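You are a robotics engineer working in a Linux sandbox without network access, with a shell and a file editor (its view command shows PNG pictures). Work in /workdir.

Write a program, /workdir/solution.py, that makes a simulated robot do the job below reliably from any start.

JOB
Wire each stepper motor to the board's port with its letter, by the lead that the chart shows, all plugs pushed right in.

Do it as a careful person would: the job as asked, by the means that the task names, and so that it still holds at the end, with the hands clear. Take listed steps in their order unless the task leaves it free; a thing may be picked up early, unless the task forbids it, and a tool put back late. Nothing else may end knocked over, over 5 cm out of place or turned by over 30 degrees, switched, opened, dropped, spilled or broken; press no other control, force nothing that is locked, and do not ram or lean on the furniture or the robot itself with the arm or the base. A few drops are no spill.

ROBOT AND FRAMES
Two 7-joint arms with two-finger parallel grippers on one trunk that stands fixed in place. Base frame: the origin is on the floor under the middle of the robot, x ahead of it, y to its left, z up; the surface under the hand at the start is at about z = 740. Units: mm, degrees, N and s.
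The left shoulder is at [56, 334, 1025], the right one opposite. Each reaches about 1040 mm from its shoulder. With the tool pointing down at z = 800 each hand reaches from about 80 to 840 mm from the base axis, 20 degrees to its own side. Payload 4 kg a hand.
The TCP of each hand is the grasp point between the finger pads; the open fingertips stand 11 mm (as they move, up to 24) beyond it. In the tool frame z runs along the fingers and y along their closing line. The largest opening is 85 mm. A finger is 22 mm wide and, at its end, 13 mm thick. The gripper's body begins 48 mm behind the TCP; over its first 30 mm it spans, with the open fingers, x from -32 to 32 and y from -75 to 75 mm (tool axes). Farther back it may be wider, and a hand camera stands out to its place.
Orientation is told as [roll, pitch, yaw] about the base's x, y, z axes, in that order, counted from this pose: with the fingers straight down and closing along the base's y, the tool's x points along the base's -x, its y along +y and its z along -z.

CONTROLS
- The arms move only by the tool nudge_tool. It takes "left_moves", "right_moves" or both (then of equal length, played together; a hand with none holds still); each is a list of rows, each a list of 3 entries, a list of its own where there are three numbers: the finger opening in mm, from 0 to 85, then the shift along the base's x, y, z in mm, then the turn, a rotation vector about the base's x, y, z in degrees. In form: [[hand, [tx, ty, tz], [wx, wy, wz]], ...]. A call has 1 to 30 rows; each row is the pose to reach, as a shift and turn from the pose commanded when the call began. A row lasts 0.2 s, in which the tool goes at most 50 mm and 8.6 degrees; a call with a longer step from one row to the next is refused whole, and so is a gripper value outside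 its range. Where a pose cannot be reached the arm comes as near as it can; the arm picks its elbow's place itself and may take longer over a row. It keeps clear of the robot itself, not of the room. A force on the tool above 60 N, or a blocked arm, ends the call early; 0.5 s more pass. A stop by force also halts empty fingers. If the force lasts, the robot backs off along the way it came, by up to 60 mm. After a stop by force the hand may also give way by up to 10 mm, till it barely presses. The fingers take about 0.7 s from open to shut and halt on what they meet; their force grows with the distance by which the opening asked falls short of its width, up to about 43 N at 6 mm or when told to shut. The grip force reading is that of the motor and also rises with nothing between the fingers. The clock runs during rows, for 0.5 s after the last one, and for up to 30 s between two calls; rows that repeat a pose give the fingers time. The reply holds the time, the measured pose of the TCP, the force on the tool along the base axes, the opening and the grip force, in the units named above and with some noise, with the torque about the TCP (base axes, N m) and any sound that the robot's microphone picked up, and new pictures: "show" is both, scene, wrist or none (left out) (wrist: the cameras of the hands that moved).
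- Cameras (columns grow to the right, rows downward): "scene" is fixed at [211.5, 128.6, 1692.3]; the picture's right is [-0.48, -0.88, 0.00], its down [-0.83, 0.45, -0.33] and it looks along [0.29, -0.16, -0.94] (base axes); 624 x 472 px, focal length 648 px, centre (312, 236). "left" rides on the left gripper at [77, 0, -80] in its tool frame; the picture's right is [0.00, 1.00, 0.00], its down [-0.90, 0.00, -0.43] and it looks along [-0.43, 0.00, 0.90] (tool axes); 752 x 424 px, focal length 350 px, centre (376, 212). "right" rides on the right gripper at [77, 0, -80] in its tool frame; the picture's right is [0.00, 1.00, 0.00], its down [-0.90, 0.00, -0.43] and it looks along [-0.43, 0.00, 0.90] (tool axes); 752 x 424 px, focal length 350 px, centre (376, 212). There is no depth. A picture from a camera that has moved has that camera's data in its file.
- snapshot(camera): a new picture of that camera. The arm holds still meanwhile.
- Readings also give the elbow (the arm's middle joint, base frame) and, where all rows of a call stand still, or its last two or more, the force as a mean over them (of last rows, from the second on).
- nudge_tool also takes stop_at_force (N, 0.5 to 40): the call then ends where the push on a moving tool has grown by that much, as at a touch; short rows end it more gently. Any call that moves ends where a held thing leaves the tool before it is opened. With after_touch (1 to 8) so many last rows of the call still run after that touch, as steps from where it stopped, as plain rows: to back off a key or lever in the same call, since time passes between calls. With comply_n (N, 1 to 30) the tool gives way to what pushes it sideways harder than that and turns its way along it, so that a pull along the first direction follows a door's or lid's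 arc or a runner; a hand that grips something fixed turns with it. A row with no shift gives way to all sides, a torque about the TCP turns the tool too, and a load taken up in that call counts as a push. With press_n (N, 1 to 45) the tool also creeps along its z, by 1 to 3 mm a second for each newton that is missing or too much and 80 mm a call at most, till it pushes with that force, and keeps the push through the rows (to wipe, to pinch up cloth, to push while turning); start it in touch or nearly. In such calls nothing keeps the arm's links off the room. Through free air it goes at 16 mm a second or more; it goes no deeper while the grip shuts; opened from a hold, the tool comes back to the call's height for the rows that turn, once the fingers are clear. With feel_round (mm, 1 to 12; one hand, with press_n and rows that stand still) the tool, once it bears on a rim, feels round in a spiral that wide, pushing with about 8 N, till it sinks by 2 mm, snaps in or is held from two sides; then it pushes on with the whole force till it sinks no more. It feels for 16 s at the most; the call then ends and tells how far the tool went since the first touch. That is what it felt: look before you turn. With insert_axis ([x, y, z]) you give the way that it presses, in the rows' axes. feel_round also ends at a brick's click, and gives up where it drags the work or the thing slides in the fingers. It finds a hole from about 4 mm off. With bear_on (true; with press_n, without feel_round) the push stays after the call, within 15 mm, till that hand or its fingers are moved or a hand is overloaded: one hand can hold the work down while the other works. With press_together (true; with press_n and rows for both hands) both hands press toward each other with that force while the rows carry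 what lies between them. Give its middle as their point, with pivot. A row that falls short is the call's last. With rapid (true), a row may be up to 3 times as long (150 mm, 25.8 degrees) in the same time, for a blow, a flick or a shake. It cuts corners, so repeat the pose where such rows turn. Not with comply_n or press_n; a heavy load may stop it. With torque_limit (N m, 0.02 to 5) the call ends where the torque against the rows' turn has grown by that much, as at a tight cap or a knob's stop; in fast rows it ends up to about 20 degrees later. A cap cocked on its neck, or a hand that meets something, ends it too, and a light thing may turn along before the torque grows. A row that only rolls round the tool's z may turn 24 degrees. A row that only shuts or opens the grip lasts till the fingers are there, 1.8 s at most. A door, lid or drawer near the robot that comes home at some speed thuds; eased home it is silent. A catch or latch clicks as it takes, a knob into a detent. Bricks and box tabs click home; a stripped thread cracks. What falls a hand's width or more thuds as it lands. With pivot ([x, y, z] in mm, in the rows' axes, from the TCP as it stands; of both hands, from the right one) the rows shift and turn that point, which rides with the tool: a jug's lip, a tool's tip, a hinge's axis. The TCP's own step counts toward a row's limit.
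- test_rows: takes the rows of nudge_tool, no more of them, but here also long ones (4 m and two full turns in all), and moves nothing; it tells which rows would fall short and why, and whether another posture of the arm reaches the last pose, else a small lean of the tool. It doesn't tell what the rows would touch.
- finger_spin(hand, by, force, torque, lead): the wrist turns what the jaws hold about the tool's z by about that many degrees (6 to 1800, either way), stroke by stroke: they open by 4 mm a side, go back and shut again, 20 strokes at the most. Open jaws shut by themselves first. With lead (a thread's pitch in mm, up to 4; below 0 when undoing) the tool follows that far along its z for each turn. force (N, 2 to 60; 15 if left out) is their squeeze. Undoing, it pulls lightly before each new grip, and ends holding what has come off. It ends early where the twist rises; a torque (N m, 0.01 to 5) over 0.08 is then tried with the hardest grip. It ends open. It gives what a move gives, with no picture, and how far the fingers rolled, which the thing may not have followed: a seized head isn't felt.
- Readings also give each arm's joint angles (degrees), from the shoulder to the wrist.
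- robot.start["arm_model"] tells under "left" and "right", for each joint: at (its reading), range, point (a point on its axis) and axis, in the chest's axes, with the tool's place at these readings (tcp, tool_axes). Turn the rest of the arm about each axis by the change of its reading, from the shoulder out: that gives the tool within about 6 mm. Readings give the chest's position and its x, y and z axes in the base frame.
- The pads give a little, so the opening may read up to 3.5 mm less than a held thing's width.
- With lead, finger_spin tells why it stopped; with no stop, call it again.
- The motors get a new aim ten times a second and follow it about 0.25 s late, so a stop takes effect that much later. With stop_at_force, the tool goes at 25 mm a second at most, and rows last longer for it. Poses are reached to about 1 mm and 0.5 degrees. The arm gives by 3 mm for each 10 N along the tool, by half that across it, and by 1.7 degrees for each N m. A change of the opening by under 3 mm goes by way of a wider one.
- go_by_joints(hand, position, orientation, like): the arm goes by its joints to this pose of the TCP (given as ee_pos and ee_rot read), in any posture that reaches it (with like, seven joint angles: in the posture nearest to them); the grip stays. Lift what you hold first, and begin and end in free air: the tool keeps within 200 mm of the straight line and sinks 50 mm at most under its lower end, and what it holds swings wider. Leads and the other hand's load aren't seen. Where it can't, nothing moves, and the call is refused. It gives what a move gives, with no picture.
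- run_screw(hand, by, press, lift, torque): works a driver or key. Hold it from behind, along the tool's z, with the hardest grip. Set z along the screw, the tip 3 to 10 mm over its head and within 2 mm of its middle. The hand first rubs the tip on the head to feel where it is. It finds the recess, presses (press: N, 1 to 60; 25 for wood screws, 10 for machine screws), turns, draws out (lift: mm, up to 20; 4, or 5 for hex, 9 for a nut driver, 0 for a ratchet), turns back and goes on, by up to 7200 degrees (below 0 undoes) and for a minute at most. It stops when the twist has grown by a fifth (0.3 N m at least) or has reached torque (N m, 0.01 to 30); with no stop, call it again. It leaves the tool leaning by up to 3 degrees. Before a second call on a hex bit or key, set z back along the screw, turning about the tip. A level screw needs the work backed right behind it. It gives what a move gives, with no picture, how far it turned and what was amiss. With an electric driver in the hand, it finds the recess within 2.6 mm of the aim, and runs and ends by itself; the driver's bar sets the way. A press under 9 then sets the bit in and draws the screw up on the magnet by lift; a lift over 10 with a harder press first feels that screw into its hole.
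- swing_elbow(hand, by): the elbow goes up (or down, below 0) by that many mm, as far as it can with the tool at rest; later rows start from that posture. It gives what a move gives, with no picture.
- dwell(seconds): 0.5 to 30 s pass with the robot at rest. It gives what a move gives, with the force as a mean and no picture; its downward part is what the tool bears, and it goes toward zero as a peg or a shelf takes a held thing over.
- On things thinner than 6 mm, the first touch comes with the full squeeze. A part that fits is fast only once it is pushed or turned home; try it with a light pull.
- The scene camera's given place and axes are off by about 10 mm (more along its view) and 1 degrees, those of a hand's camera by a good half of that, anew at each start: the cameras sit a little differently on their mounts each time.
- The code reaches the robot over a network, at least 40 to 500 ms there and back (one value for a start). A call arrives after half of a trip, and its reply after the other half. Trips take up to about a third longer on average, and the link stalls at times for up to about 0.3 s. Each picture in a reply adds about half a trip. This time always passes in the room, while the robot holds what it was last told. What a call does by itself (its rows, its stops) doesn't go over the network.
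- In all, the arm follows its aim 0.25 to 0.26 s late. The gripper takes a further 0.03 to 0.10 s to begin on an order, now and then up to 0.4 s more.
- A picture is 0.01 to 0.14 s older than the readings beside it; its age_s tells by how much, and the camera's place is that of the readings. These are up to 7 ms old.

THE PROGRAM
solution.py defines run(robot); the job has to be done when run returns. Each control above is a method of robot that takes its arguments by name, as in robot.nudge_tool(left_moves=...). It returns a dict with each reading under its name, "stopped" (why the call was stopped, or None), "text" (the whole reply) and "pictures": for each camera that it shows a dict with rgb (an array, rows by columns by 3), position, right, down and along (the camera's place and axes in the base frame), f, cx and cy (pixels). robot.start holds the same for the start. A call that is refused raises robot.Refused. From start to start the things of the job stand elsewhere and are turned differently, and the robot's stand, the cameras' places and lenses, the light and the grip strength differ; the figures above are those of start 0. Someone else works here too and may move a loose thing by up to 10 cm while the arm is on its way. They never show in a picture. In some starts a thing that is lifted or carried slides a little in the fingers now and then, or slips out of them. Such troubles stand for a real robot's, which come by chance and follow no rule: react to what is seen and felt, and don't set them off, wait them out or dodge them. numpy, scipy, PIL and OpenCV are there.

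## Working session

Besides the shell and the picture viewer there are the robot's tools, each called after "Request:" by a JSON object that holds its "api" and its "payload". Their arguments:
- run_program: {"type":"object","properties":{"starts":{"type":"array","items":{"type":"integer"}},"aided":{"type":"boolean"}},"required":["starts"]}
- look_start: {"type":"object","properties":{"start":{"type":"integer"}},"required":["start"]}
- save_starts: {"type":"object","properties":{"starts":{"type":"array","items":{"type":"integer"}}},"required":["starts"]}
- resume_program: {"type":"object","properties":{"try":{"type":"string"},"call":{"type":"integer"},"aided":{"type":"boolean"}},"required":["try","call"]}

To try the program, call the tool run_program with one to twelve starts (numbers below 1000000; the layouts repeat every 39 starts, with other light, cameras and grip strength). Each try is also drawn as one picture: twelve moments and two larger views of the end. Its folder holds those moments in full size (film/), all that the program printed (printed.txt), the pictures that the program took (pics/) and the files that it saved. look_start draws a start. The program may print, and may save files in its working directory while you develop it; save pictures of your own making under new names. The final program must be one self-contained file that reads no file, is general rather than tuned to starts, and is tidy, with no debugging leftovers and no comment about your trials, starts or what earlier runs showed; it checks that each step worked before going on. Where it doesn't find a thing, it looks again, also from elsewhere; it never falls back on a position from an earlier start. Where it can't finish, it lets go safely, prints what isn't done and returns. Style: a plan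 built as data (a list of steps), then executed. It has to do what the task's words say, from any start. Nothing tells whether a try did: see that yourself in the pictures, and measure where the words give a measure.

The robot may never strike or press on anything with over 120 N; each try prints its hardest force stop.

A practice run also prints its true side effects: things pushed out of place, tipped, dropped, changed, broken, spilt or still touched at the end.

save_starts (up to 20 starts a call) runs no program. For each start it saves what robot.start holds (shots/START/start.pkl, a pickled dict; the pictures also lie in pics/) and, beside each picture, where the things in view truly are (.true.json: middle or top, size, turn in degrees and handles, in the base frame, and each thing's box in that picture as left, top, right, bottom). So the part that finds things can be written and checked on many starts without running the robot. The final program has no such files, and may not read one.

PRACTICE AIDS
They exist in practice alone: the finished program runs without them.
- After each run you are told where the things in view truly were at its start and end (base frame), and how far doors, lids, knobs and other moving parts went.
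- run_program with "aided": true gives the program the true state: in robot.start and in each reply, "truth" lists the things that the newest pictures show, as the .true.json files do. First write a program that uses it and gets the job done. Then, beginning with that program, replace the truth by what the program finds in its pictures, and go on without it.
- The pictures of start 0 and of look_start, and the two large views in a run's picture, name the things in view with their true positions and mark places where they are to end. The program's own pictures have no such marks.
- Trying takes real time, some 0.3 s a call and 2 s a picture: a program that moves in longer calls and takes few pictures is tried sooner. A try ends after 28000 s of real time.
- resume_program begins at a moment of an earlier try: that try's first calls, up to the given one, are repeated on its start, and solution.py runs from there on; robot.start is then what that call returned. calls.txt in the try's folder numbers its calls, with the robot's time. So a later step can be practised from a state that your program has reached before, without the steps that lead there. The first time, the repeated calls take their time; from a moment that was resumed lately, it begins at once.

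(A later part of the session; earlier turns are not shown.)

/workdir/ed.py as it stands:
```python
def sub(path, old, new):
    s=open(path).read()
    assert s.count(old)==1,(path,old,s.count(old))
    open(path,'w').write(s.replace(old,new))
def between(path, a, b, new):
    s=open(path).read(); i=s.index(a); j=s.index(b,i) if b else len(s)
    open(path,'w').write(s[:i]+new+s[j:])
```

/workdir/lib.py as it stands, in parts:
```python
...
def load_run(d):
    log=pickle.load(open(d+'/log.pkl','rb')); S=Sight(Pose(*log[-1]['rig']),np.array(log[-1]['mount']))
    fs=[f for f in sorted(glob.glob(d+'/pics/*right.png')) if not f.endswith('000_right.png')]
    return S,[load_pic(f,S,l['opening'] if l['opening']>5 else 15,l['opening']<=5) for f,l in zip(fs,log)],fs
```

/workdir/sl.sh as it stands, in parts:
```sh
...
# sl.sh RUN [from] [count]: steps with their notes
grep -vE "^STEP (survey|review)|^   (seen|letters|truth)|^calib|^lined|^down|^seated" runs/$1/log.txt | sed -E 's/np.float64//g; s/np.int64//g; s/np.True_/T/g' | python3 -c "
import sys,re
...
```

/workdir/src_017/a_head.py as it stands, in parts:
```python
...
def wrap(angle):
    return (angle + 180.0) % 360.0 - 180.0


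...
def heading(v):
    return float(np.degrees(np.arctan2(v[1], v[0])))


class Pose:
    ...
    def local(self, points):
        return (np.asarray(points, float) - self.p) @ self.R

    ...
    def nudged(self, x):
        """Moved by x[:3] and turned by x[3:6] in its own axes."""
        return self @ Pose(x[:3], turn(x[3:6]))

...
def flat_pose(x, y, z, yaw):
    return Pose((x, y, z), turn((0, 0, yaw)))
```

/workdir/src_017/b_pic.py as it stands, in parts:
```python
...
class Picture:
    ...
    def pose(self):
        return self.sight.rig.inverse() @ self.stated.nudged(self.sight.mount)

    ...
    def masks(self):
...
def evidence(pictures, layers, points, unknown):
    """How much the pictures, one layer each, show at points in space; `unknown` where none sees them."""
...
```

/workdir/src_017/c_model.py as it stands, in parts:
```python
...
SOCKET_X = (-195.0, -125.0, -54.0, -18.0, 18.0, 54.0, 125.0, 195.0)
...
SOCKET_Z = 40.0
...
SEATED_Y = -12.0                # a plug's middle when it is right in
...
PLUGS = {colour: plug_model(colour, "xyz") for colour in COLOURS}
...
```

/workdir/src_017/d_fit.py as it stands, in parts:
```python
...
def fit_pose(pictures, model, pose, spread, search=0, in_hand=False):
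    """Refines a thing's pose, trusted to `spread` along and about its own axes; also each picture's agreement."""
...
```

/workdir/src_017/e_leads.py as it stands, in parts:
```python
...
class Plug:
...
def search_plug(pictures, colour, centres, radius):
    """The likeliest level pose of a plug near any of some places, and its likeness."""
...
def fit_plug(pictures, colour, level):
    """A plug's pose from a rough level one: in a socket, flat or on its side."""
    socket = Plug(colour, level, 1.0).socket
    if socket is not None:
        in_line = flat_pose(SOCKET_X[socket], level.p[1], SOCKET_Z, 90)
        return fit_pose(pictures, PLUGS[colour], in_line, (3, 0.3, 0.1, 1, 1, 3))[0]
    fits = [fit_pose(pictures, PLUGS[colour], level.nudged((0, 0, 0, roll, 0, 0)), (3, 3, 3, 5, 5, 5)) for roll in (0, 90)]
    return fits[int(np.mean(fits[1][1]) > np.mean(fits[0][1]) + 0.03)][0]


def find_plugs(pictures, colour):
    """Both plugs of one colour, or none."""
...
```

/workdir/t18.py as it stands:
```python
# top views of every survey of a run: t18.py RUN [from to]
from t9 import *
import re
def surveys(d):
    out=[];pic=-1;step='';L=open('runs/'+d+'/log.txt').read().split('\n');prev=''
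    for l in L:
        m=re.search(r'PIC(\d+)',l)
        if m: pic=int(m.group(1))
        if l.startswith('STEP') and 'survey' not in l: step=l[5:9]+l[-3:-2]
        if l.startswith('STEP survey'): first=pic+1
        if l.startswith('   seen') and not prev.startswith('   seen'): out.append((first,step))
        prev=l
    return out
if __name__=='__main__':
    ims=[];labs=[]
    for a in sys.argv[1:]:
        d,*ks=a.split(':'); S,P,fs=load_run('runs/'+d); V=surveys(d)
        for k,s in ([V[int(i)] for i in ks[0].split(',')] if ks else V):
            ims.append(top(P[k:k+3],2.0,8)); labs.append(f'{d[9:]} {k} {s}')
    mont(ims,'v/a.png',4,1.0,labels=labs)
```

View /workdir/v/a.png

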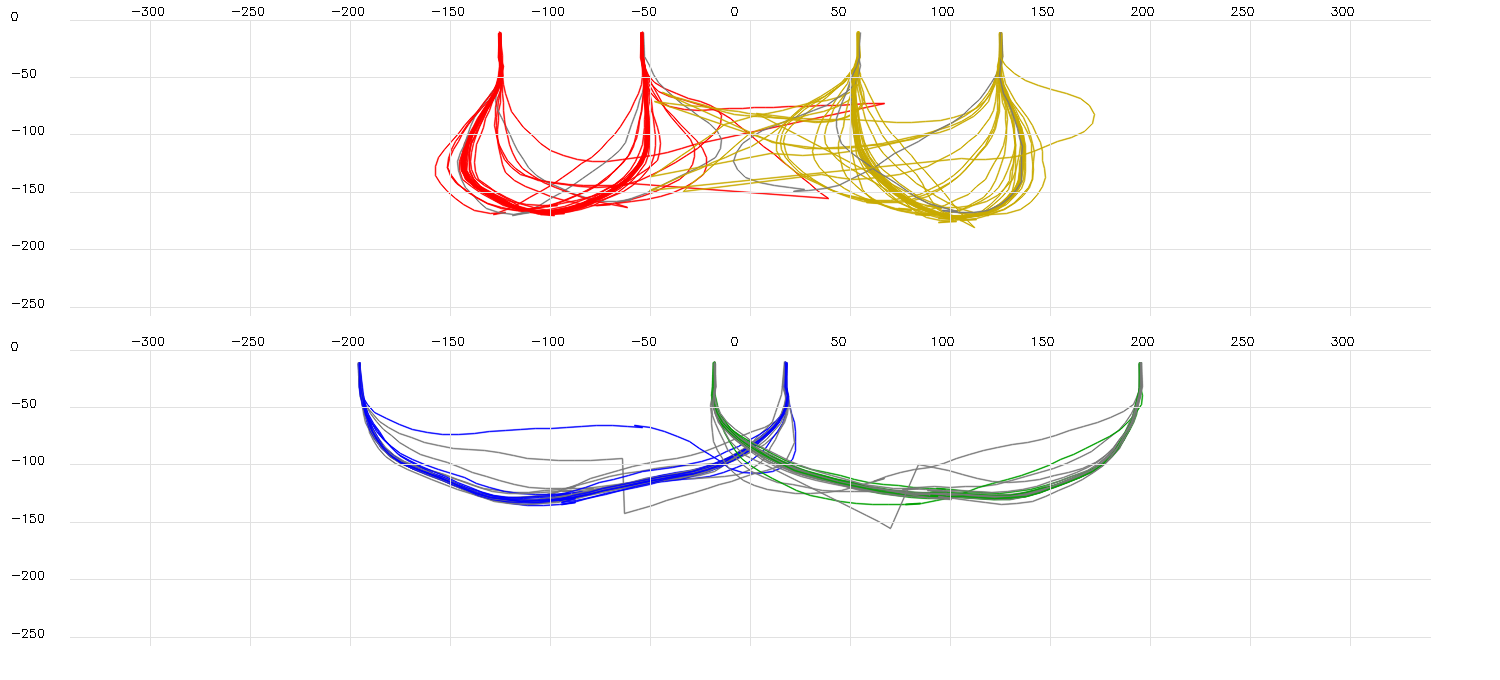

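```bash
cd /workdir && cat > t23.py <<'E'
# seated plugs: truth against fits
from lib import *
from t18 import surveys
import sys
def seated_starts(socket,y):
    for yaw in (0,-9,9):
        yield flat_pose(SOCKET_X[socket], y+20, SOCKET_Z, 90+yaw).nudged((-20,0,0,0,0,0))
out=[]
for d in sys.argv[1:]:
    d=d.split('/')[-1]; S,P,fs=load_run('runs/'+d); log=pickle.load(open(f'runs/{d}/log.pkl','rb'))
    for k,_ in surveys(d)[-1:]+surveys(d)[-5:-4]:
        V=P[k:k+3]; T={}
        for l in log[k:k+3]:
            for t in l['truth'] or []:
                if 'plug' in t['name']:
                    c=S.rig.local(t['centre'])
                    if c[2]>30 and c[1]>-25: T[int(np.argmin(abs(np.array(SOCKET_X)-c[0])))]=(t['name'].split()[0],c,wrap(t['yaw']-heading(S.rig.R[:,0])))
        if not T: T={s:(c,None,None) for s,c in enumerate('blue red red green blue yellow yellow green'.split())} if k==surveys(d)[-1][0] else {}
        for s,(c,p,yaw) in sorted(T.items()):
            crops=[]
            out.append(dict(run=d,k=k,s=s,colour=c,p=p,yaw=yaw))
pickle.dump(out,open('cache/seated.pk','wb'))
for o in out:
    if o['p'] is not None and (abs(o['p'][1]+11.8)>1.0 or abs(wrap(2*o['yaw'])/2)>2.5 or abs(o['p'][2]-40)>1): print(o['run'],o['k'],o['s'],(o['p']-(SOCKET_X[o['s']],0,0)).round(1),round(o['yaw']))
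A=np.array([o['p']-(SOCKET_X[o['s']],0,0) for o in out if o['p'] is not None]); print(len(A),np.percentile(A,(5,50,95),axis=0).round(1))
E
python3 t23.py runs/014_* runs/012_start{17,20,21,24,35,36,18} runs/017_start{149,134,139,141,137,120} runs/016_start{85,103,84}
```

```text
014_start39 50 7 [  0.7 -12.8  40. ] 0
014_start39 30 7 [  0.7 -12.8  40. ] 0
014_start41 105 1 [  0.3 -13.2  40. ] 0
014_start41 105 4 [  0.2 -13.1  40. ] 0
014_start41 105 7 [ -0.  -12.9  40. ] 0
014_start41 77 1 [  0.3 -13.2  40. ] 0
014_start41 77 4 [  0.2 -13.1  40. ] 0
014_start41 77 7 [ -0.  -12.9  40. ] 0
014_start42 50 2 [  3.  -13.2  40. ] 10
014_start42 50 4 [ -1.1 -13.3  40. ] -5
014_start43 50 0 [  0.4 -13.   40. ] 1
014_start43 50 1 [ -0.3 -13.   40. ] 0
014_start43 50 3 [  0.2 -12.9  40. ] 0
014_start43 31 1 [ -0.3 -13.   40. ] 0
014_start44 46 0 [  2.9 -13.4  40. ] 8
014_start44 26 0 [  2.9 -13.4  40. ] 8
014_start46 74 3 [ -0.6 -13.   40. ] 0
014_start46 55 3 [ -0.6 -13.   40. ] 0
014_start46 55 6 [ -0.7 -12.9  40. ] 0
014_start47 50 3 [  0.3 -13.1  40. ] 0
014_start55 54 1 [ -0.3 -12.9  40. ] 0
014_start55 54 2 [ -0.3 -13.   40. ] 0
014_start55 54 3 [ -0.3 -13.   40. ] 0
014_start55 54 4 [ -0.3 -13.1  40. ] 0
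014_start55 54 5 [ -0.3 -13.1  39. ] -1
014_start55 54 6 [ -0.3 -13.2  40. ] 0
014_start55 34 4 [ -0.3 -13.1  40. ] 0
014_start55 34 5 [ -0.3 -13.1  39. ] -1
014_start55 34 6 [ -0.3 -13.2  40. ] 0
014_start61 45 2 [  0.8 -13.2  40. ] 4
014_start61 25 2 [  0.8 -13.2  41. ] 4
014_start74 50 1 [  0.2 -12.8  40. ] 0
014_start74 50 2 [ -0.1 -12.9  40. ] 0
014_start74 50 3 [ -0.7 -12.9  40. ] 0
014_start74 50 4 [  0.  -12.9  40. ] 0
014_start74 50 5 [ -0.6 -12.9  40. ] 0
014_start74 50 7 [ -0.2 -13.   40. ] 0
014_start74 30 1 [  0.2 -12.8  40. ] 0
014_start74 30 2 [ -0.1 -12.9  40. ] 0
014_start74 30 5 [ -0.6 -12.9  40. ] 0
012_start17 54 5 [  0.3 -13.   40. ] 0
012_start17 34 5 [  0.3 -13.   40. ] 0
012_start21 46 5 [ -1.4 -13.1  41. ] -3
012_start21 26 5 [ -1.4 -13.1  41. ] -3
012_start24 46 2 [ -0.2 -14.8  40. ] 0
012_start35 58 0 [ -0.3 -12.9  40. ] 0
012_start35 58 1 [ -1.  -12.9  40. ] 0
012_start35 58 2 [  0.1 -13.   40. ] 0
012_start35 58 3 [ -0.5 -13.   40. ] 0
012_start35 58 4 [  0.3 -13.1  40. ] 1
012_start35 58 5 [ -0.4 -13.1  40. ] -1
012_start35 58 6 [ -2.1 -14.5  41. ] -8
012_start35 58 7 [  0.  -13.2  40. ] 0
012_start35 39 0 [ -0.3 -12.9  40. ] 0
012_start35 39 4 [  0.3 -13.1  40. ] 1
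012_start35 39 5 [ -0.4 -13.1  40. ] 0
012_start35 39 6 [ -0.7 -14.5  41. ] -2
012_start36 70 0 [ -0.3 -13.   40. ] 0
012_start36 70 2 [  0.1 -13.   40. ] 0
012_start36 70 7 [  0.  -13.1  40. ] 0
012_start36 51 0 [ -0.3 -13.   40. ] 0
012_start36 51 7 [  0.  -13.1  40. ] 0
012_start18 54 1 [ -0.4 -13.   40. ] 0
012_start18 54 3 [  0.1 -13.   40. ] 180
012_start18 54 5 [  0.2 -13.1  40. ] 180
012_start18 35 5 [  0.2 -13.1  40. ] 180
236 [[ -0.7 -13.2  40. ]
 [  0.  -12.4  40. ]
 [  0.8 -11.9  40. ]]
```

```bash
cd /workdir && cat > t24.py <<'E'
from lib import *
import sys
def seated_a(pictures,colour,socket):
    fits=[fit_pose(pictures,PLUGS[colour],flat_pose(SOCKET_X[socket],y+20,SOCKET_Z,90+yaw).nudged((-20,0,0,0,0,0)),(2,1,0.3,1,2,4)) for y,yaw in ((-11.3,0),(-14,0),(-13,-9),(-13,9))]
    return max(fits,key=lambda f:np.mean(f[1]))[0]
OUTLINE=np.array([(x,y,z) for x,y,z in itertools.product(np.linspace(-10.7,10.7,5),(-6.2,6.2),(-5.2,5.2))]+[(x,0,z) for x in (-10.7,10.7) for z in (5.2,)])
def seated_b(pictures,colour,socket):
    layers=[cv2.GaussianBlur(p.masks[colour],(0,0),0.8) for p in pictures]
    poses=[flat_pose(SOCKET_X[socket],y+20,SOCKET_Z,90+yaw).nudged((0,0,0,0,pitch,0)).nudged((-20,0,0,0,0,0)) for y in np.arange(-22,-9,1.0) for yaw in range(-15,16,3) for pitch in (-6,0,6)]
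    sc=evidence(pictures,layers,np.array([P(OUTLINE) for P in poses]),0.5).mean(1)
    P=poses[sc.argmax()]
    return P,fit_pose(pictures,PLUGS[colour],P,(1.5,0.7,0.3,1,2,3))[0]
O=pickle.load(open('cache/seated.pk','rb')); last=None; res=[]
for o in O:
    if last!=o['run']: S,P,fs=load_run('runs/'+o['run']); last=o['run']
    V=P[o['k']:o['k']+3]
    r=[seated_a(V,o['colour'],o['s']),*seated_b(V,o['colour'],o['s'])]
    res.append((o,[(q.p[1],wrap(heading(q.R[:,0])-90),np.degrees(np.arcsin(q.R[2,0]))) for q in r]))
pickle.dump(res,open('cache/seated_res.pk','wb'))
E
cat > t25.py <<'E'
import pickle,numpy as np
res=pickle.load(open('cache/seated_res.pk','rb')); N=[]
for o,r in res:
    r=np.array(r); skew=o['p'] is not None and (abs((o['yaw']+90)%180-90)>2.5 or o['p'][1]<-13.6)
    odd=any(r[m,0]<-12.7 or abs(r[m,1])>3.5 or abs(r[m,2])>5 for m in (0,2))
    if skew or odd: print(o['run'],o['k'],o['s'],'T',None if o['p'] is None else (o['p'][1].round(1),round(o['yaw'])),r.round(1).tolist())
    if not skew: N.append(r)
print(np.percentile(np.array(N),(1,10,50,90,99),axis=0).round(1).transpose(1,2,0))
E
time python3 t24.py; python3 t25.py | sed 's/np.float64//'
```

```text
014_start39 50 1 T ((-12.0), 0) [[-11.5, -1.2, 1.6], [-12.9, 0.0, -6.0], [-12.8, 0.4, -1.1]]
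014_start39 50 2 T ((-12.1), 0) [[-12.4, 4.2, 2.5], [-12.0, 0.0, 0.0], [-11.9, 0.0, 3.3]]
014_start39 50 3 T ((-12.8), 0) [[-11.9, 9.8, 0.1], [-12.9, 0.0, -6.0], [-12.5, 1.3, -1.2]]
014_start39 50 5 T ((-12.8), 0) [[-10.9, 1.2, 3.5], [-12.9, 0.0, -6.0], [-12.9, 0.4, 0.1]]
014_start40 31 4 T ((-12.5), 0) [[-11.0, -1.1, 3.3], [-12.9, 0.0, -6.0], [-12.1, -1.5, -5.6]]
014_start40 31 6 T ((-11.9), 0) [[-10.7, 0.8, 1.3], [-12.9, 0.0, -6.0], [-11.2, -1.5, -5.2]]
014_start41 105 5 T ((-12.3), 0) [[-10.4, 3.7, 3.4], [-11.9, 0.0, -6.0], [-11.3, 0.3, -4.9]]
014_start41 77 5 T ((-12.3), 0) [[-11.2, 3.8, 2.9], [-11.9, 0.0, -6.0], [-12.3, -1.0, -3.1]]
014_start42 50 2 T ((-13.2), 10) [[-12.1, 8.7, 3.1], [-11.8, 9.0, 0.0], [-10.7, 8.7, 2.9]]
014_start42 50 4 T ((-13.3), -5) [[-11.7, -6.5, 3.4], [-13.9, -3.0, -6.0], [-11.8, -4.6, -6.2]]
014_start42 50 6 T ((-12.0), 0) [[-11.2, 0.2, 0.9], [-12.9, 0.0, -6.0], [-11.7, -0.6, -6.1]]
014_start43 50 0 T ((-13.0), 1) [[-11.6, 3.7, 0.2], [-13.9, 3.0, -6.0], [-12.5, 4.1, -2.3]]
014_start43 50 5 T ((-12.1), 0) [[-11.0, 2.2, 3.8], [-12.9, 0.0, -6.0], [-11.9, 0.9, -5.3]]
014_start43 31 5 T ((-12.1), 0) [[-11.1, 3.1, 3.1], [-12.9, 0.0, -6.0], [-11.9, 1.3, -5.8]]
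014_start44 46 0 T ((-13.4), 8) [[-11.5, 7.2, 3.1], [-12.9, 6.0, 0.0], [-11.8, 7.7, 2.8]]
014_start44 46 3 T ((-12.7), 0) [[-11.1, 4.4, 1.8], [-12.9, 0.0, -6.0], [-12.0, 2.2, -0.1]]
014_start44 26 0 T ((-13.4), 8) [[-11.6, 6.6, 3.1], [-14.6, 9.0, -6.0], [-12.8, 8.0, -0.1]]
014_start47 50 3 T ((-13.1), 0) [[-12.0, 9.7, -0.5], [-12.9, 0.0, -6.0], [-13.3, 2.7, -1.0]]
014_start55 54 3 T ((-13.0), 0) [[-11.3, 0.1, 1.0], [-12.9, 0.0, -6.0], [-12.8, 0.8, -0.5]]
014_start55 34 4 T ((-13.1), 0) [[-11.7, -3.3, -0.6], [-12.9, 0.0, -6.0], [-12.8, -1.8, -2.2]]
014_start61 45 2 T ((-13.2), 4) [[-11.5, 4.6, 3.7], [-12.0, 3.0, 0.0], [-11.5, 4.1, 3.8]]
014_start61 45 3 T ((-12.5), 0) [[-11.0, -0.5, 3.8], [-12.9, 0.0, -6.0], [-13.1, 0.2, -0.6]]
014_start61 45 4 T ((-12.5), 0) [[-11.5, -0.7, 3.7], [-12.9, 0.0, -6.0], [-12.8, -2.6, -5.2]]
014_start61 25 2 T ((-13.2), 4) [[-11.5, 4.2, 3.5], [-13.9, 3.0, -6.0], [-12.4, 4.6, -0.1]]
014_start73 54 1 T ((-12.4), 0) [[-12.1, 1.7, 0.3], [-12.9, 0.0, -6.0], [-12.8, 0.3, -1.3]]
014_start73 54 3 T ((-12.4), 0) [[-11.4, 0.1, 1.4], [-12.9, 0.0, -6.0], [-13.0, 1.8, -0.3]]
014_start73 54 4 T ((-12.4), 0) [[-11.2, -1.7, 2.7], [-12.9, 0.0, -6.0], [-12.8, -2.6, -1.2]]
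014_start73 54 5 T ((-11.8), 0) [[-11.0, 3.3, 3.0], [-12.9, 0.0, -6.0], [-12.8, -0.1, 0.1]]
014_start73 35 0 T ((-12.3), 0) [[-12.0, 3.6, -0.5], [-12.0, 0.0, 0.0], [-11.9, 2.3, -0.3]]
014_start73 35 1 T ((-12.4), 0) [[-12.3, 0.4, -0.4], [-12.9, 0.0, -6.0], [-13.1, 0.9, -2.0]]
014_start74 50 3 T ((-12.9), 0) [[-11.1, -1.4, 1.7], [-12.9, 0.0, -6.0], [-11.8, -0.8, -5.3]]
014_start74 50 4 T ((-12.9), 0) [[-10.7, 0.2, 3.3], [-12.9, 0.0, -6.0], [-11.7, -3.4, -7.0]]
014_start74 50 5 T ((-12.9), 0) [[-11.4, -1.7, 2.8], [-11.9, 0.0, -6.0], [-12.0, -0.0, -5.7]]
014_start74 50 6 T ((-12.2), 0) [[-11.3, -0.6, 0.6], [-12.9, 0.0, -6.0], [-11.8, -1.1, -6.5]]
014_start74 30 6 T ((-12.2), 0) [[-11.5, 0.3, 1.3], [-12.9, 0.0, -6.0], [-11.8, -0.4, -6.1]]
012_start17 54 3 T ((-12.3), 0) [[-10.1, 0.4, 3.2], [-12.9, 0.0, -6.0], [-12.9, 2.2, -1.4]]
012_start17 54 5 T ((-13.0), 0) [[-12.0, 0.9, -0.9], [-11.9, 0.0, -6.0], [-13.2, 1.0, -1.2]]
012_start17 34 5 T ((-13.0), 0) [[-11.0, 3.6, 2.2], [-11.9, 0.0, -6.0], [-11.8, 1.0, -2.0]]
012_start20 58 2 T ((-11.9), 0) [[-10.9, 0.9, 3.3], [-12.9, 0.0, -6.0], [-11.6, 4.1, -2.6]]
012_start20 58 3 T ((-11.9), 0) [[-12.4, 9.0, 0.3], [-12.9, 0.0, -6.0], [-12.8, 3.0, -2.4]]
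012_start21 46 3 T ((-12.4), 0) [[-10.7, 3.6, 3.0], [-12.9, 0.0, -6.0], [-12.1, 1.4, -0.9]]
012_start21 46 4 T ((-12.4), 0) [[-10.9, -1.9, 3.0], [-13.9, 0.0, -6.0], [-12.3, -2.8, -6.2]]
012_start21 46 5 T ((-13.1), -3) [[-10.8, -4.1, 2.5], [-11.9, -3.0, -6.0], [-12.1, -2.2, -2.2]]
012_start21 46 6 T ((-12.4), 0) [[-10.8, 0.9, 2.0], [-12.9, 0.0, -6.0], [-11.6, -0.8, -5.2]]
012_start21 46 7 T ((-12.4), 0) [[-11.6, -3.8, -0.2], [-11.0, 3.0, 0.0], [-10.8, 1.0, 1.3]]
012_start21 26 4 T ((-12.4), 0) [[-10.9, -1.4, 3.4], [-13.9, 0.0, -6.0], [-12.7, -2.9, -6.1]]
012_start21 26 5 T ((-13.1), -3) [[-11.1, -3.0, 2.1], [-12.9, -3.0, -6.0], [-12.6, -1.5, -2.0]]
012_start24 46 2 T ((-14.8), 0) [[-14.5, -0.3, 1.7], [-14.9, 0.0, -6.0], [-15.3, 0.4, -0.9]]
012_start24 46 5 T ((-11.9), -1) [[-11.4, 0.6, 3.8], [-13.9, -3.0, -6.0], [-12.7, -0.6, 0.5]]
012_start24 26 6 T ((-12.6), 0) [[-11.6, 1.6, 3.2], [-12.9, 0.0, -6.0], [-11.8, -0.7, -5.2]]
012_start35 58 4 T ((-13.1), 1) [[-10.7, 0.5, 3.0], [-13.9, 0.0, -6.0], [-11.7, -0.8, -5.8]]
012_start35 58 6 T ((-14.5), -8) [[-11.9, -6.8, 1.6], [-12.8, -6.0, -6.0], [-12.7, -7.7, -2.4]]
012_start35 39 4 T ((-13.1), 1) [[-10.7, 0.3, 2.6], [-12.9, 3.0, -6.0], [-11.3, 1.6, -5.6]]
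012_start35 39 5 T ((-13.1), 0) [[-10.6, 2.9, 2.3], [-11.0, 3.0, 0.0], [-10.5, 3.7, 2.4]]
012_start35 39 6 T ((-14.5), -2) [[-11.0, 1.9, 1.1], [-12.9, 0.0, -6.0], [-12.0, 1.1, -2.6]]
012_start36 70 4 T ((-12.4), 0) [[-10.5, -0.2, 3.0], [-12.9, 0.0, -6.0], [-11.5, -3.1, -5.1]]
012_start36 70 5 T ((-12.4), 0) [[-10.9, 2.4, 2.5], [-11.9, 0.0, -6.0], [-11.9, 1.4, -6.5]]
012_start36 51 4 T ((-12.4), 0) [[-10.6, -1.3, 3.4], [-12.9, 0.0, -6.0], [-11.9, -2.3, -6.3]]
012_start18 54 5 T ((-13.1), 180) [[-11.4, 0.9, 4.2], [-12.9, 0.0, -6.0], [-13.1, -0.3, -0.1]]
012_start18 35 5 T ((-13.1), 180) [[-10.8, -3.6, 3.4], [-12.9, 0.0, -6.0], [-13.1, 1.3, -0.2]]
017_start149 67 6 T None [[-15.0, 11.4, -0.5], [-15.6, 9.0, -6.0], [-17.6, 10.0, -5.8]]
017_start134 58 5 T None [[-11.4, 6.8, 2.2], [-12.9, 3.0, -6.0], [-12.4, 3.6, 0.3]]
017_start139 66 3 T None [[-10.8, 0.2, 2.7], [-12.9, 0.0, -6.0], [-12.8, 2.5, -0.9]]
017_start139 66 5 T None [[-10.1, -7.5, 1.3], [-11.9, 0.0, -6.0], [-12.2, 1.5, -1.2]]
017_start141 63 3 T None [[-11.4, 4.3, 2.7], [-13.9, 3.0, -6.0], [-11.8, 3.8, -4.7]]
017_start141 63 5 T None [[-11.7, 5.7, 3.1], [-12.9, 0.0, -6.0], [-12.3, 0.6, -3.8]]
017_start137 59 3 T None [[-11.1, 1.2, 1.3], [-12.9, 0.0, -6.0], [-12.9, 4.1, -0.9]]
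017_start137 59 4 T None [[-11.6, -2.3, 1.5], [-12.9, 0.0, -6.0], [-12.8, -1.9, -1.0]]
017_start137 59 5 T None [[-10.7, 1.7, 3.5], [-12.9, 0.0, -6.0], [-13.0, 0.7, -0.7]]
017_start137 59 6 T None [[-11.5, 1.9, 1.1], [-12.9, 0.0, -6.0], [-11.5, 0.2, -6.1]]
017_start120 55 5 T None [[-11.0, 6.5, 1.9], [-11.9, 0.0, -6.0], [-11.9, 2.9, -1.4]]
016_start85 69 4 T None [[-11.2, -1.1, 2.2], [-12.9, 0.0, -6.0], [-11.4, -3.2, -6.0]]
016_start103 78 3 T None [[-12.0, 4.7, 1.1], [-12.9, 0.0, -6.0], [-13.2, 0.9, -0.3]]
016_start103 78 4 T None [[-11.1, 0.1, 2.2], [-12.9, 0.0, -6.0], [-12.7, -1.0, -0.2]]
016_start103 78 5 T None [[-11.2, 1.2, 3.4], [-11.9, 0.0, -6.0], [-12.7, -0.2, 0.5]]
016_start84 116 2 T None [[-11.4, 3.2, 3.8], [-12.9, 3.0, -6.0], [-11.4, 4.2, -5.0]]
016_start84 116 5 T None [[-11.3, 4.3, 3.1], [-11.9, 0.0, -6.0], [-11.8, -0.2, -5.7]]
016_start84 116 6 T None [[-11.1, 0.5, 1.4], [-12.9, 0.0, -6.0], [-11.6, -1.0, -5.1]]
[[[-12.4 -11.7 -11.3 -10.8 -10.3]
  [ -3.3  -1.5   0.5   2.7   9. ]
  [ -0.7   0.4   1.9   3.4   4.2]]

 [[-13.9 -12.9 -12.9 -11.9 -11. ]
  [ -3.    0.    0.    3.    3. ]
  [ -6.   -6.   -6.    0.    0. ]]

 [[-13.2 -12.6 -11.9 -11.2 -10.7]
  [ -3.1  -1.8   0.4   2.3   4.1]
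  [ -6.3  -4.9  -1.    1.9   3.4]]]
real	4m46.690s
user	4m20.278s
sys	0m15.735s
```

```bash
cd /workdir && cat > t24.py <<'E'
from lib import *
import sys
def outline(e): return np.array([(x,y,z) for x,y,z in itertools.product(np.linspace(-12+e,12-e,5),(-7.5+e,7.5-e),(-6.5+e,6.5-e))])
def seated_b(pictures,colour,socket,e,blur,front=True):
    layers=[cv2.GaussianBlur(p.masks[colour],(0,0),blur) for p in pictures]
    poses=[flat_pose(SOCKET_X[socket],y+20,SOCKET_Z,90+yaw).nudged((-20,0,0,0,0,0)) for y in np.arange(-22,-9,0.5) for yaw in np.arange(-15,15.1,1.5)]
    O=outline(e)
    if not front: O=O[(O[:,0]<0)|(O[:,2]>0)]
    sc=evidence(pictures,layers,np.array([P(O) for P in poses]),0.5).mean(1)
    return poses[sc.argmax()]
O=pickle.load(open('cache/seated.pk','rb')); last=None; res=[]
for o in O:
    if last!=o['run']: S,P,fs=load_run('runs/'+o['run']); last=o['run']
    V=P[o['k']:o['k']+3]
    r=[seated_b(V,o['colour'],o['s'],*a) for a in ((0.7,1.0),(0.7,1.0,False),(0.3,1.5,False))]
    res.append((o,[(q.p[1],wrap(heading(q.R[:,0])-90)) for q in r]))
pickle.dump(res,open('cache/seated_res.pk','wb'))
E
cat > t25.py <<'E'
import pickle,numpy as np
res=pickle.load(open('cache/seated_res.pk','rb')); N=[]
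for o,r in res:
    r=np.array(r); skew=o['p'] is not None and (abs((o['yaw']+90)%180-90)>2.5 or o['p'][1]<-13.6) or (o['run'][-3:],o['s']) in (('149',6),('134',5))
    if skew: print(o['run'],o['k'],o['s'],'T',None if o['p'] is None else (float(o['p'][1].round(1)),round(o['yaw'])),r.round(1).tolist())
    if not skew: N.append(r)
print(np.percentile(np.array(N),(0,1,10,50,90,99,100),axis=0).round(1).transpose(1,2,0))
E
time python3 t24.py; python3 t25.py
```

```text
014_start42 50 2 T (-13.2, 10) [[-12.8, 9.0], [-12.8, 9.0], [-9.3, 7.5]]
014_start42 50 4 T (-13.3, -5) [[-12.4, -4.5], [-13.4, -4.5], [-9.9, -4.5]]
014_start44 46 0 T (-13.4, 8) [[-15.3, 9.0], [-16.6, 12.0], [-16.8, 15.0]]
014_start44 26 0 T (-13.4, 8) [[-15.3, 9.0], [-15.7, 10.5], [-16.4, 13.5]]
014_start61 45 2 T (-13.2, 4) [[-12.9, 4.5], [-12.9, 4.5], [-10.0, 3.0]]
014_start61 25 2 T (-13.2, 4) [[-12.5, 3.0], [-13.0, 3.0], [-9.5, 3.0]]
012_start21 46 5 T (-13.1, -3) [[-12.5, -3.0], [-12.5, -3.0], [-9.5, -1.5]]
012_start21 26 5 T (-13.1, -3) [[-12.0, -3.0], [-12.0, -3.0], [-11.5, -3.0]]
012_start24 46 2 T (-14.8, 0) [[-14.5, 1.5], [-14.5, 1.5], [-15.0, 1.5]]
012_start35 58 6 T (-14.5, -8) [[-12.9, -6.0], [-12.4, -6.0], [-14.3, -9.0]]
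012_start35 39 6 T (-14.5, -2) [[-13.0, 1.5], [-13.0, 0.0], [-13.5, -1.5]]
017_start149 67 6 T None [[-15.7, 10.5], [-15.8, 9.0], [-15.8, 7.5]]
017_start134 58 5 T None [[-13.0, 3.0], [-13.0, 1.5], [-13.5, 1.5]]
[[[-14.5 -14.  -13.5 -12.5 -11.   -9.4  -9.3]
  [ -7.5  -6.   -1.5   0.    1.5   4.5   7.5]]

 [[-14.9 -14.4 -13.5 -12.5  -9.5  -9.5  -9.5]
  [ -4.5  -3.   -1.5   0.    3.    4.5   4.5]]

 [[-17.4 -16.8 -15.8 -12.5  -9.5  -9.5  -9.5]
  [-15.   -9.   -4.5   0.    6.    9.   15. ]]]
real	1m26.820s
user	1m11.460s
sys	0m5.188s
```

```bash
cd /workdir && grep -A7 "^lined up" runs/017_start129/log.txt | head -17 | cut -c1-330 | sed -E 's/q \[[^]]*\]//'
```

```text
lined up ([-196.0, -23.3, 39.7], [-0.0, 0.1, 90.3])
      t121.5 [-195.1, -18.4, 62.8] y90.2 l6.2 r0.2 F [1.4, -5.4, 2.1] o 14.9   stopped in row 8 (right hand): the force on the tool changed by as much as was asked; the commanded  ['heard: snap']
pushed ([-195.2, -12.5, 40.8], [-0.1, 0.8, 90.2]) ['heard: snap']
      t122.9 [-195.3, -18.2, 62.8] y90.2 l6.1 r0.1 F [2.8, -14.0, 4.1] o 14.9    
seated ([-195.3, -12.4, 40.8], [-0.2, 0.9, 90.2]) ['heard: snap']
      t125.0 [-195.2, -18.1, 62.9] y90.2 l6.1 r0.1 F [0.2, -0.3, 0.1] o 24.1    
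      t127.1 [-196.7, -18.1, 111.2] y90.2 l7.0 r0.2 F [0.3, -0.8, 0.4] o 23.6    
STEP survey ()
--
lined up ([18.0, -23.2, 40.6], [0.1, -0.0, 90.1])
      t155.2 [17.8, -17.1, 60.4] y90.2 l5.9 r-0.1 F [1.7, -1.4, 0.1] o 15.4   stopped in row 9 (right hand): the force on the tool changed by as much as was asked; the commanded  ['heard: snap']
pushed ([17.9, -12.2, 40.2], [0.2, 0.6, 90.2]) ['heard: snap']
      t156.7 [17.6, -17.0, 60.5] y89.9 l5.7 r-0.7 F [-0.0, -13.7, 3.3] o 14.9    
seated ([17.8, -12.1, 40.3], [-0.4, 0.8, 89.8]) ['heard: snap']
      t159.1 [17.6, -17.1, 60.5] y89.9 l5.7 r-0.7 F [0.1, -0.1, 0.1] o 23.4    
      t160.4 [19.0, -16.5, 110.1] y89.9 l6.4 r-0.6 F [1.1, 0.7, 0.8] o 23.4    
STEP survey ()
```

```bash
cd /workdir && cat ed.py && cat > e12.py <<'E'
from ed import *
# seated check
sub('e_leads','''        in_line = flat_pose(SOCKET_X[socket], level.p[1], SOCKET_Z, 90)
        return fit_pose(pictures, PLUGS[colour], in_line, (3, 0.3, 0.1, 1, 1, 3))[0]
''','''        tip = flat_pose(SOCKET_X[socket], level.p[1] + 20, SOCKET_Z, 90)
        skewed = [tip.nudged((0, 0, 0, 0, 0, skew)).nudged((-20, 0, 0, 0, 0, 0)) for skew in np.arange(-15, 15.1, 1.5)]
        corners = list(itertools.product(np.linspace(-11.3, 0, 4), (-6.8, 6.8), (-5.8, 5.8)))
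        layers = [cv2.GaussianBlur(p.masks[colour], (0, 0), 1.0) for p in pictures]
        shown = evidence(pictures, layers, np.array([pose(corners) for pose in skewed]), 0.5).mean(1)
        return fit_pose(pictures, PLUGS[colour], skewed[shown.argmax()], (3, 0.3, 0.1, 1, 1, 2))[0]
''')
E
python3 e12.py && cat > t24.py <<'E'
from lib import *
O=pickle.load(open('cache/seated.pk','rb')); last=None; res=[]
for o in O:
    if last!=o['run']: S,P,fs=load_run('runs/'+o['run']); last=o['run']
    V=P[o['k']:o['k']+3]
    level,sc=search_plug(V,o['colour'],np.array([[SOCKET_X[o['s']],-13,40.]]),5.0)
    r=[level,fit_plug(V,o['colour'],level)]
    res.append((o,[(q.p[1],wrap(heading(q.R[:,0])-90),q.p[0]-SOCKET_X[o['s']]) for q in r]))
pickle.dump(res,open('cache/seated_res.pk','wb'))
E
time python3 t24.py; python3 t25.py
```

```text
def sub(path, old, new):
    s=open(path).read()
    assert s.count(old)==1,(path,old,s.count(old))
    open(path,'w').write(s.replace(old,new))
def between(path, a, b, new):
    s=open(path).read(); i=s.index(a); j=s.index(b,i) if b else len(s)
    open(path,'w').write(s[:i]+new+s[j:])
014_start42 50 2 T (-13.2, 10) [[-12.8, 9.0], [-12.8, 9.0], [-9.3, 7.5]]
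014_start42 50 4 T (-13.3, -5) [[-12.4, -4.5], [-13.4, -4.5], [-9.9, -4.5]]
014_start44 46 0 T (-13.4, 8) [[-15.3, 9.0], [-16.6, 12.0], [-16.8, 15.0]]
014_start44 26 0 T (-13.4, 8) [[-15.3, 9.0], [-15.7, 10.5], [-16.4, 13.5]]
014_start61 45 2 T (-13.2, 4) [[-12.9, 4.5], [-12.9, 4.5], [-10.0, 3.0]]
014_start61 25 2 T (-13.2, 4) [[-12.5, 3.0], [-13.0, 3.0], [-9.5, 3.0]]
012_start21 46 5 T (-13.1, -3) [[-12.5, -3.0], [-12.5, -3.0], [-9.5, -1.5]]
012_start21 26 5 T (-13.1, -3) [[-12.0, -3.0], [-12.0, -3.0], [-11.5, -3.0]]
012_start24 46 2 T (-14.8, 0) [[-14.5, 1.5], [-14.5, 1.5], [-15.0, 1.5]]
012_start35 58 6 T (-14.5, -8) [[-12.9, -6.0], [-12.4, -6.0], [-14.3, -9.0]]
012_start35 39 6 T (-14.5, -2) [[-13.0, 1.5], [-13.0, 0.0], [-13.5, -1.5]]
017_start149 67 6 T None [[-15.7, 10.5], [-15.8, 9.0], [-15.8, 7.5]]
017_start134 58 5 T None [[-13.0, 3.0], [-13.0, 1.5], [-13.5, 1.5]]
[[[-14.5 -14.  -13.5 -12.5 -11.   -9.4  -9.3]
  [ -7.5  -6.   -1.5   0.    1.5   4.5   7.5]]

 [[-14.9 -14.4 -13.5 -12.5  -9.5  -9.5  -9.5]
  [ -4.5  -3.   -1.5   0.    3.    4.5   4.5]]

 [[-17.4 -16.8 -15.8 -12.5  -9.5  -9.5  -9.5]
  [-15.   -9.   -4.5   0.    6.    9.   15. ]]]Traceback (most recent call last):
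  File "/workdir/e12.py", line 3, in <module>
    sub('e_leads','''        in_line = flat_pose(SOCKET_X[socket], level.p[1], SOCKET_Z, 90)
    ~~~^^^^^^^^^^^^^^^^^^^^^^^^^^^^^^^^^^^^^^^^^^^^^^^^^^^^^^^^^^^^^^^^^^^^^^^^^^^^^^^^^^^^^
            return fit_pose(pictures, PLUGS[colour], in_line, (3, 0.3, 0.1, 1, 1, 3))[0]
            ^^^^^^^^^^^^^^^^^^^^^^^^^^^^^^^^^^^^^^^^^^^^^^^^^^^^^^^^^^^^^^^^^^^^^^^^^^^^
    ...<5 lines>...
            return fit_pose(pictures, PLUGS[colour], skewed[shown.argmax()], (3, 0.3, 0.1, 1, 1, 2))[0]
            ^^^^^^^^^^^^^^^^^^^^^^^^^^^^^^^^^^^^^^^^^^^^^^^^^^^^^^^^^^^^^^^^^^^^^^^^^^^^^^^^^^^^^^^^^^^
    ''')
    ^^^^
  File "/workdir/ed.py", line 2, in sub
    s=open(path).read()
      ~~~~^^^^^^
FileNotFoundError: [Errno 2] No such file or directory: 'e_leads'

real	2m5.823s
user	1m15.804s
sys	0m19.115s
```

```bash
cd /workdir && sed -i "s#sub('e_leads'#sub('src/e_leads.py'#" e12.py && python3 e12.py && cat > t24.py <<'E'
from lib import *
O=pickle.load(open('cache/seated.pk','rb')); last=None; res=[]
for o in O:
    if last!=o['run']: S,P,fs=load_run('runs/'+o['run']); last=o['run']
    V=P[o['k']:o['k']+3]
    level,sc=search_plug(V,o['colour'],np.array([[SOCKET_X[o['s']],-13,40.]]),5.0)
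    r=[level,fit_plug(V,o['colour'],level)]
    res.append((o,[(q.p[1],wrap(2*heading(q.R[:,0])-180)/2) for q in r]))
pickle.dump(res,open('cache/seated_res.pk','wb'))
E
time python3 t24.py; python3 t25.py
```

```text
014_start42 50 2 T (-13.2, 10) [[-11.5, 4.0], [-9.8, 8.6]]
014_start42 50 4 T (-13.3, -5) [[-10.5, -7.0], [-9.9, -5.5]]
014_start44 46 0 T (-13.4, 8) [[-12.5, 4.0], [-12.2, 9.0]]
014_start44 26 0 T (-13.4, 8) [[-13.5, 7.0], [-11.7, 5.2]]
014_start61 45 2 T (-13.2, 4) [[-11.5, 4.0], [-11.7, 3.4]]
014_start61 25 2 T (-13.2, 4) [[-11.5, 0.0], [-11.7, 3.6]]
012_start21 46 5 T (-13.1, -3) [[-10.0, 0.0], [-10.6, -1.5]]
012_start21 26 5 T (-13.1, -3) [[-10.0, 0.0], [-11.0, -1.5]]
012_start24 46 2 T (-14.8, 0) [[-11.5, 0.0], [-9.8, 0.6]]
012_start35 58 6 T (-14.5, -8) [[-12.5, -4.0], [-11.9, -6.3]]
012_start35 39 6 T (-14.5, -2) [[-9.0, 0.0], [-11.2, 1.0]]
017_start149 67 6 T None [[-12.5, 4.0], [-14.5, 11.4]]
017_start134 58 5 T None [[-10.0, -4.0], [-11.0, 4.3]]
[[[-13.5 -13.5 -12.5 -11.   -9.5  -8.5  -7.5]
  [-19.  -12.2  -4.    0.    4.    8.   12. ]]

 [[-12.5 -12.2 -11.8 -11.2 -10.6  -9.9  -9.8]
  [ -2.   -1.6  -0.8   0.4   1.7   3.1   3.4]]]
real	1m39.936s
user	1m22.516s
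sys	0m11.150s
```

```bash
cd /workdir && cat > e13.py <<'E'
from ed import *
between('src/e_leads.py','def fit_plug(','def find_plugs(','''def fit_in_socket(pictures, colour, socket, y):
    """The fit of a plug that is about that far into a socket, and may be skewed about its tip."""
    tip = flat_pose(SOCKET_X[socket], y + 20, SOCKET_Z, 90)
    skewed = [tip.nudged((0, 0, 0, 0, 0, skew)).nudged((-20, 0, 0, 0, 0, 0)) for skew in np.arange(-15, 15.1, 1.5)]
    rear = list(itertools.product(np.linspace(-11.3, 0, 4), (-6.8, 6.8), (-5.8, 5.8)))
    layers = [cv2.GaussianBlur(p.masks[colour], (0, 0), 1.0) for p in pictures]
    shown = evidence(pictures, layers, np.array([pose(rear) for pose in skewed]), 0.5).mean(1)
    return fit_pose(pictures, PLUGS[colour], skewed[shown.argmax()], (2, 0.3, 0.1, 1, 1, 2))


def fit_plug(pictures, colour, level):
    """A plug's pose from a rough level one: in a socket, flat or on its side."""
    socket = Plug(colour, level, 1.0).socket
    if socket is not None:
        depths = [y for y in np.arange(SEATED_Y + 0.5, -22, -3.0) if abs(y - level.p[1]) < 7]
        return max((fit_in_socket(pictures, colour, socket, y) for y in depths), key=lambda fit: np.mean(fit[1]))[0]
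    fits = [fit_pose(pictures, PLUGS[colour], level.nudged((0, 0, 0, roll, 0, 0)), (3, 3, 3, 5, 5, 5)) for roll in (0, 90)]
    return fits[int(np.mean(fits[1][1]) > np.mean(fits[0][1]) + 0.03)][0]


''')
E
python3 e13.py; time python3 t24.py; python3 t25.py
```

```text
014_start42 50 2 T (-13.2, 10) [[-11.5, 4.0], [-12.6, 9.5]]
014_start42 50 4 T (-13.3, -5) [[-10.5, -7.0], [-10.0, -5.4]]
014_start44 46 0 T (-13.4, 8) [[-12.5, 4.0], [-12.1, 8.5]]
014_start44 26 0 T (-13.4, 8) [[-13.5, 7.0], [-11.7, 5.2]]
014_start61 45 2 T (-13.2, 4) [[-11.5, 4.0], [-11.7, 3.4]]
014_start61 25 2 T (-13.2, 4) [[-11.5, 0.0], [-11.8, 3.7]]
012_start21 46 5 T (-13.1, -3) [[-10.0, 0.0], [-10.9, -2.6]]
012_start21 26 5 T (-13.1, -3) [[-10.0, 0.0], [-10.9, -3.0]]
012_start24 46 2 T (-14.8, 0) [[-11.5, 0.0], [-14.5, 0.3]]
012_start35 58 6 T (-14.5, -8) [[-12.5, -4.0], [-11.8, -6.5]]
012_start35 39 6 T (-14.5, -2) [[-9.0, 0.0], [-11.2, 1.0]]
017_start149 67 6 T None [[-12.5, 4.0], [-14.1, 10.5]]
017_start134 58 5 T None [[-10.0, -4.0], [-11.2, 2.9]]
[[[-13.5 -13.5 -12.5 -11.   -9.5  -8.5  -7.5]
  [-19.  -12.2  -4.    0.    4.    8.   12. ]]

 [[-13.3 -12.3 -11.9 -11.4 -10.8 -10.3 -10. ]
  [ -2.3  -1.9  -0.9   0.4   1.9   3.4   3.9]]]
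real	2m45.583s
user	2m25.847s
sys	0m8.010s
```

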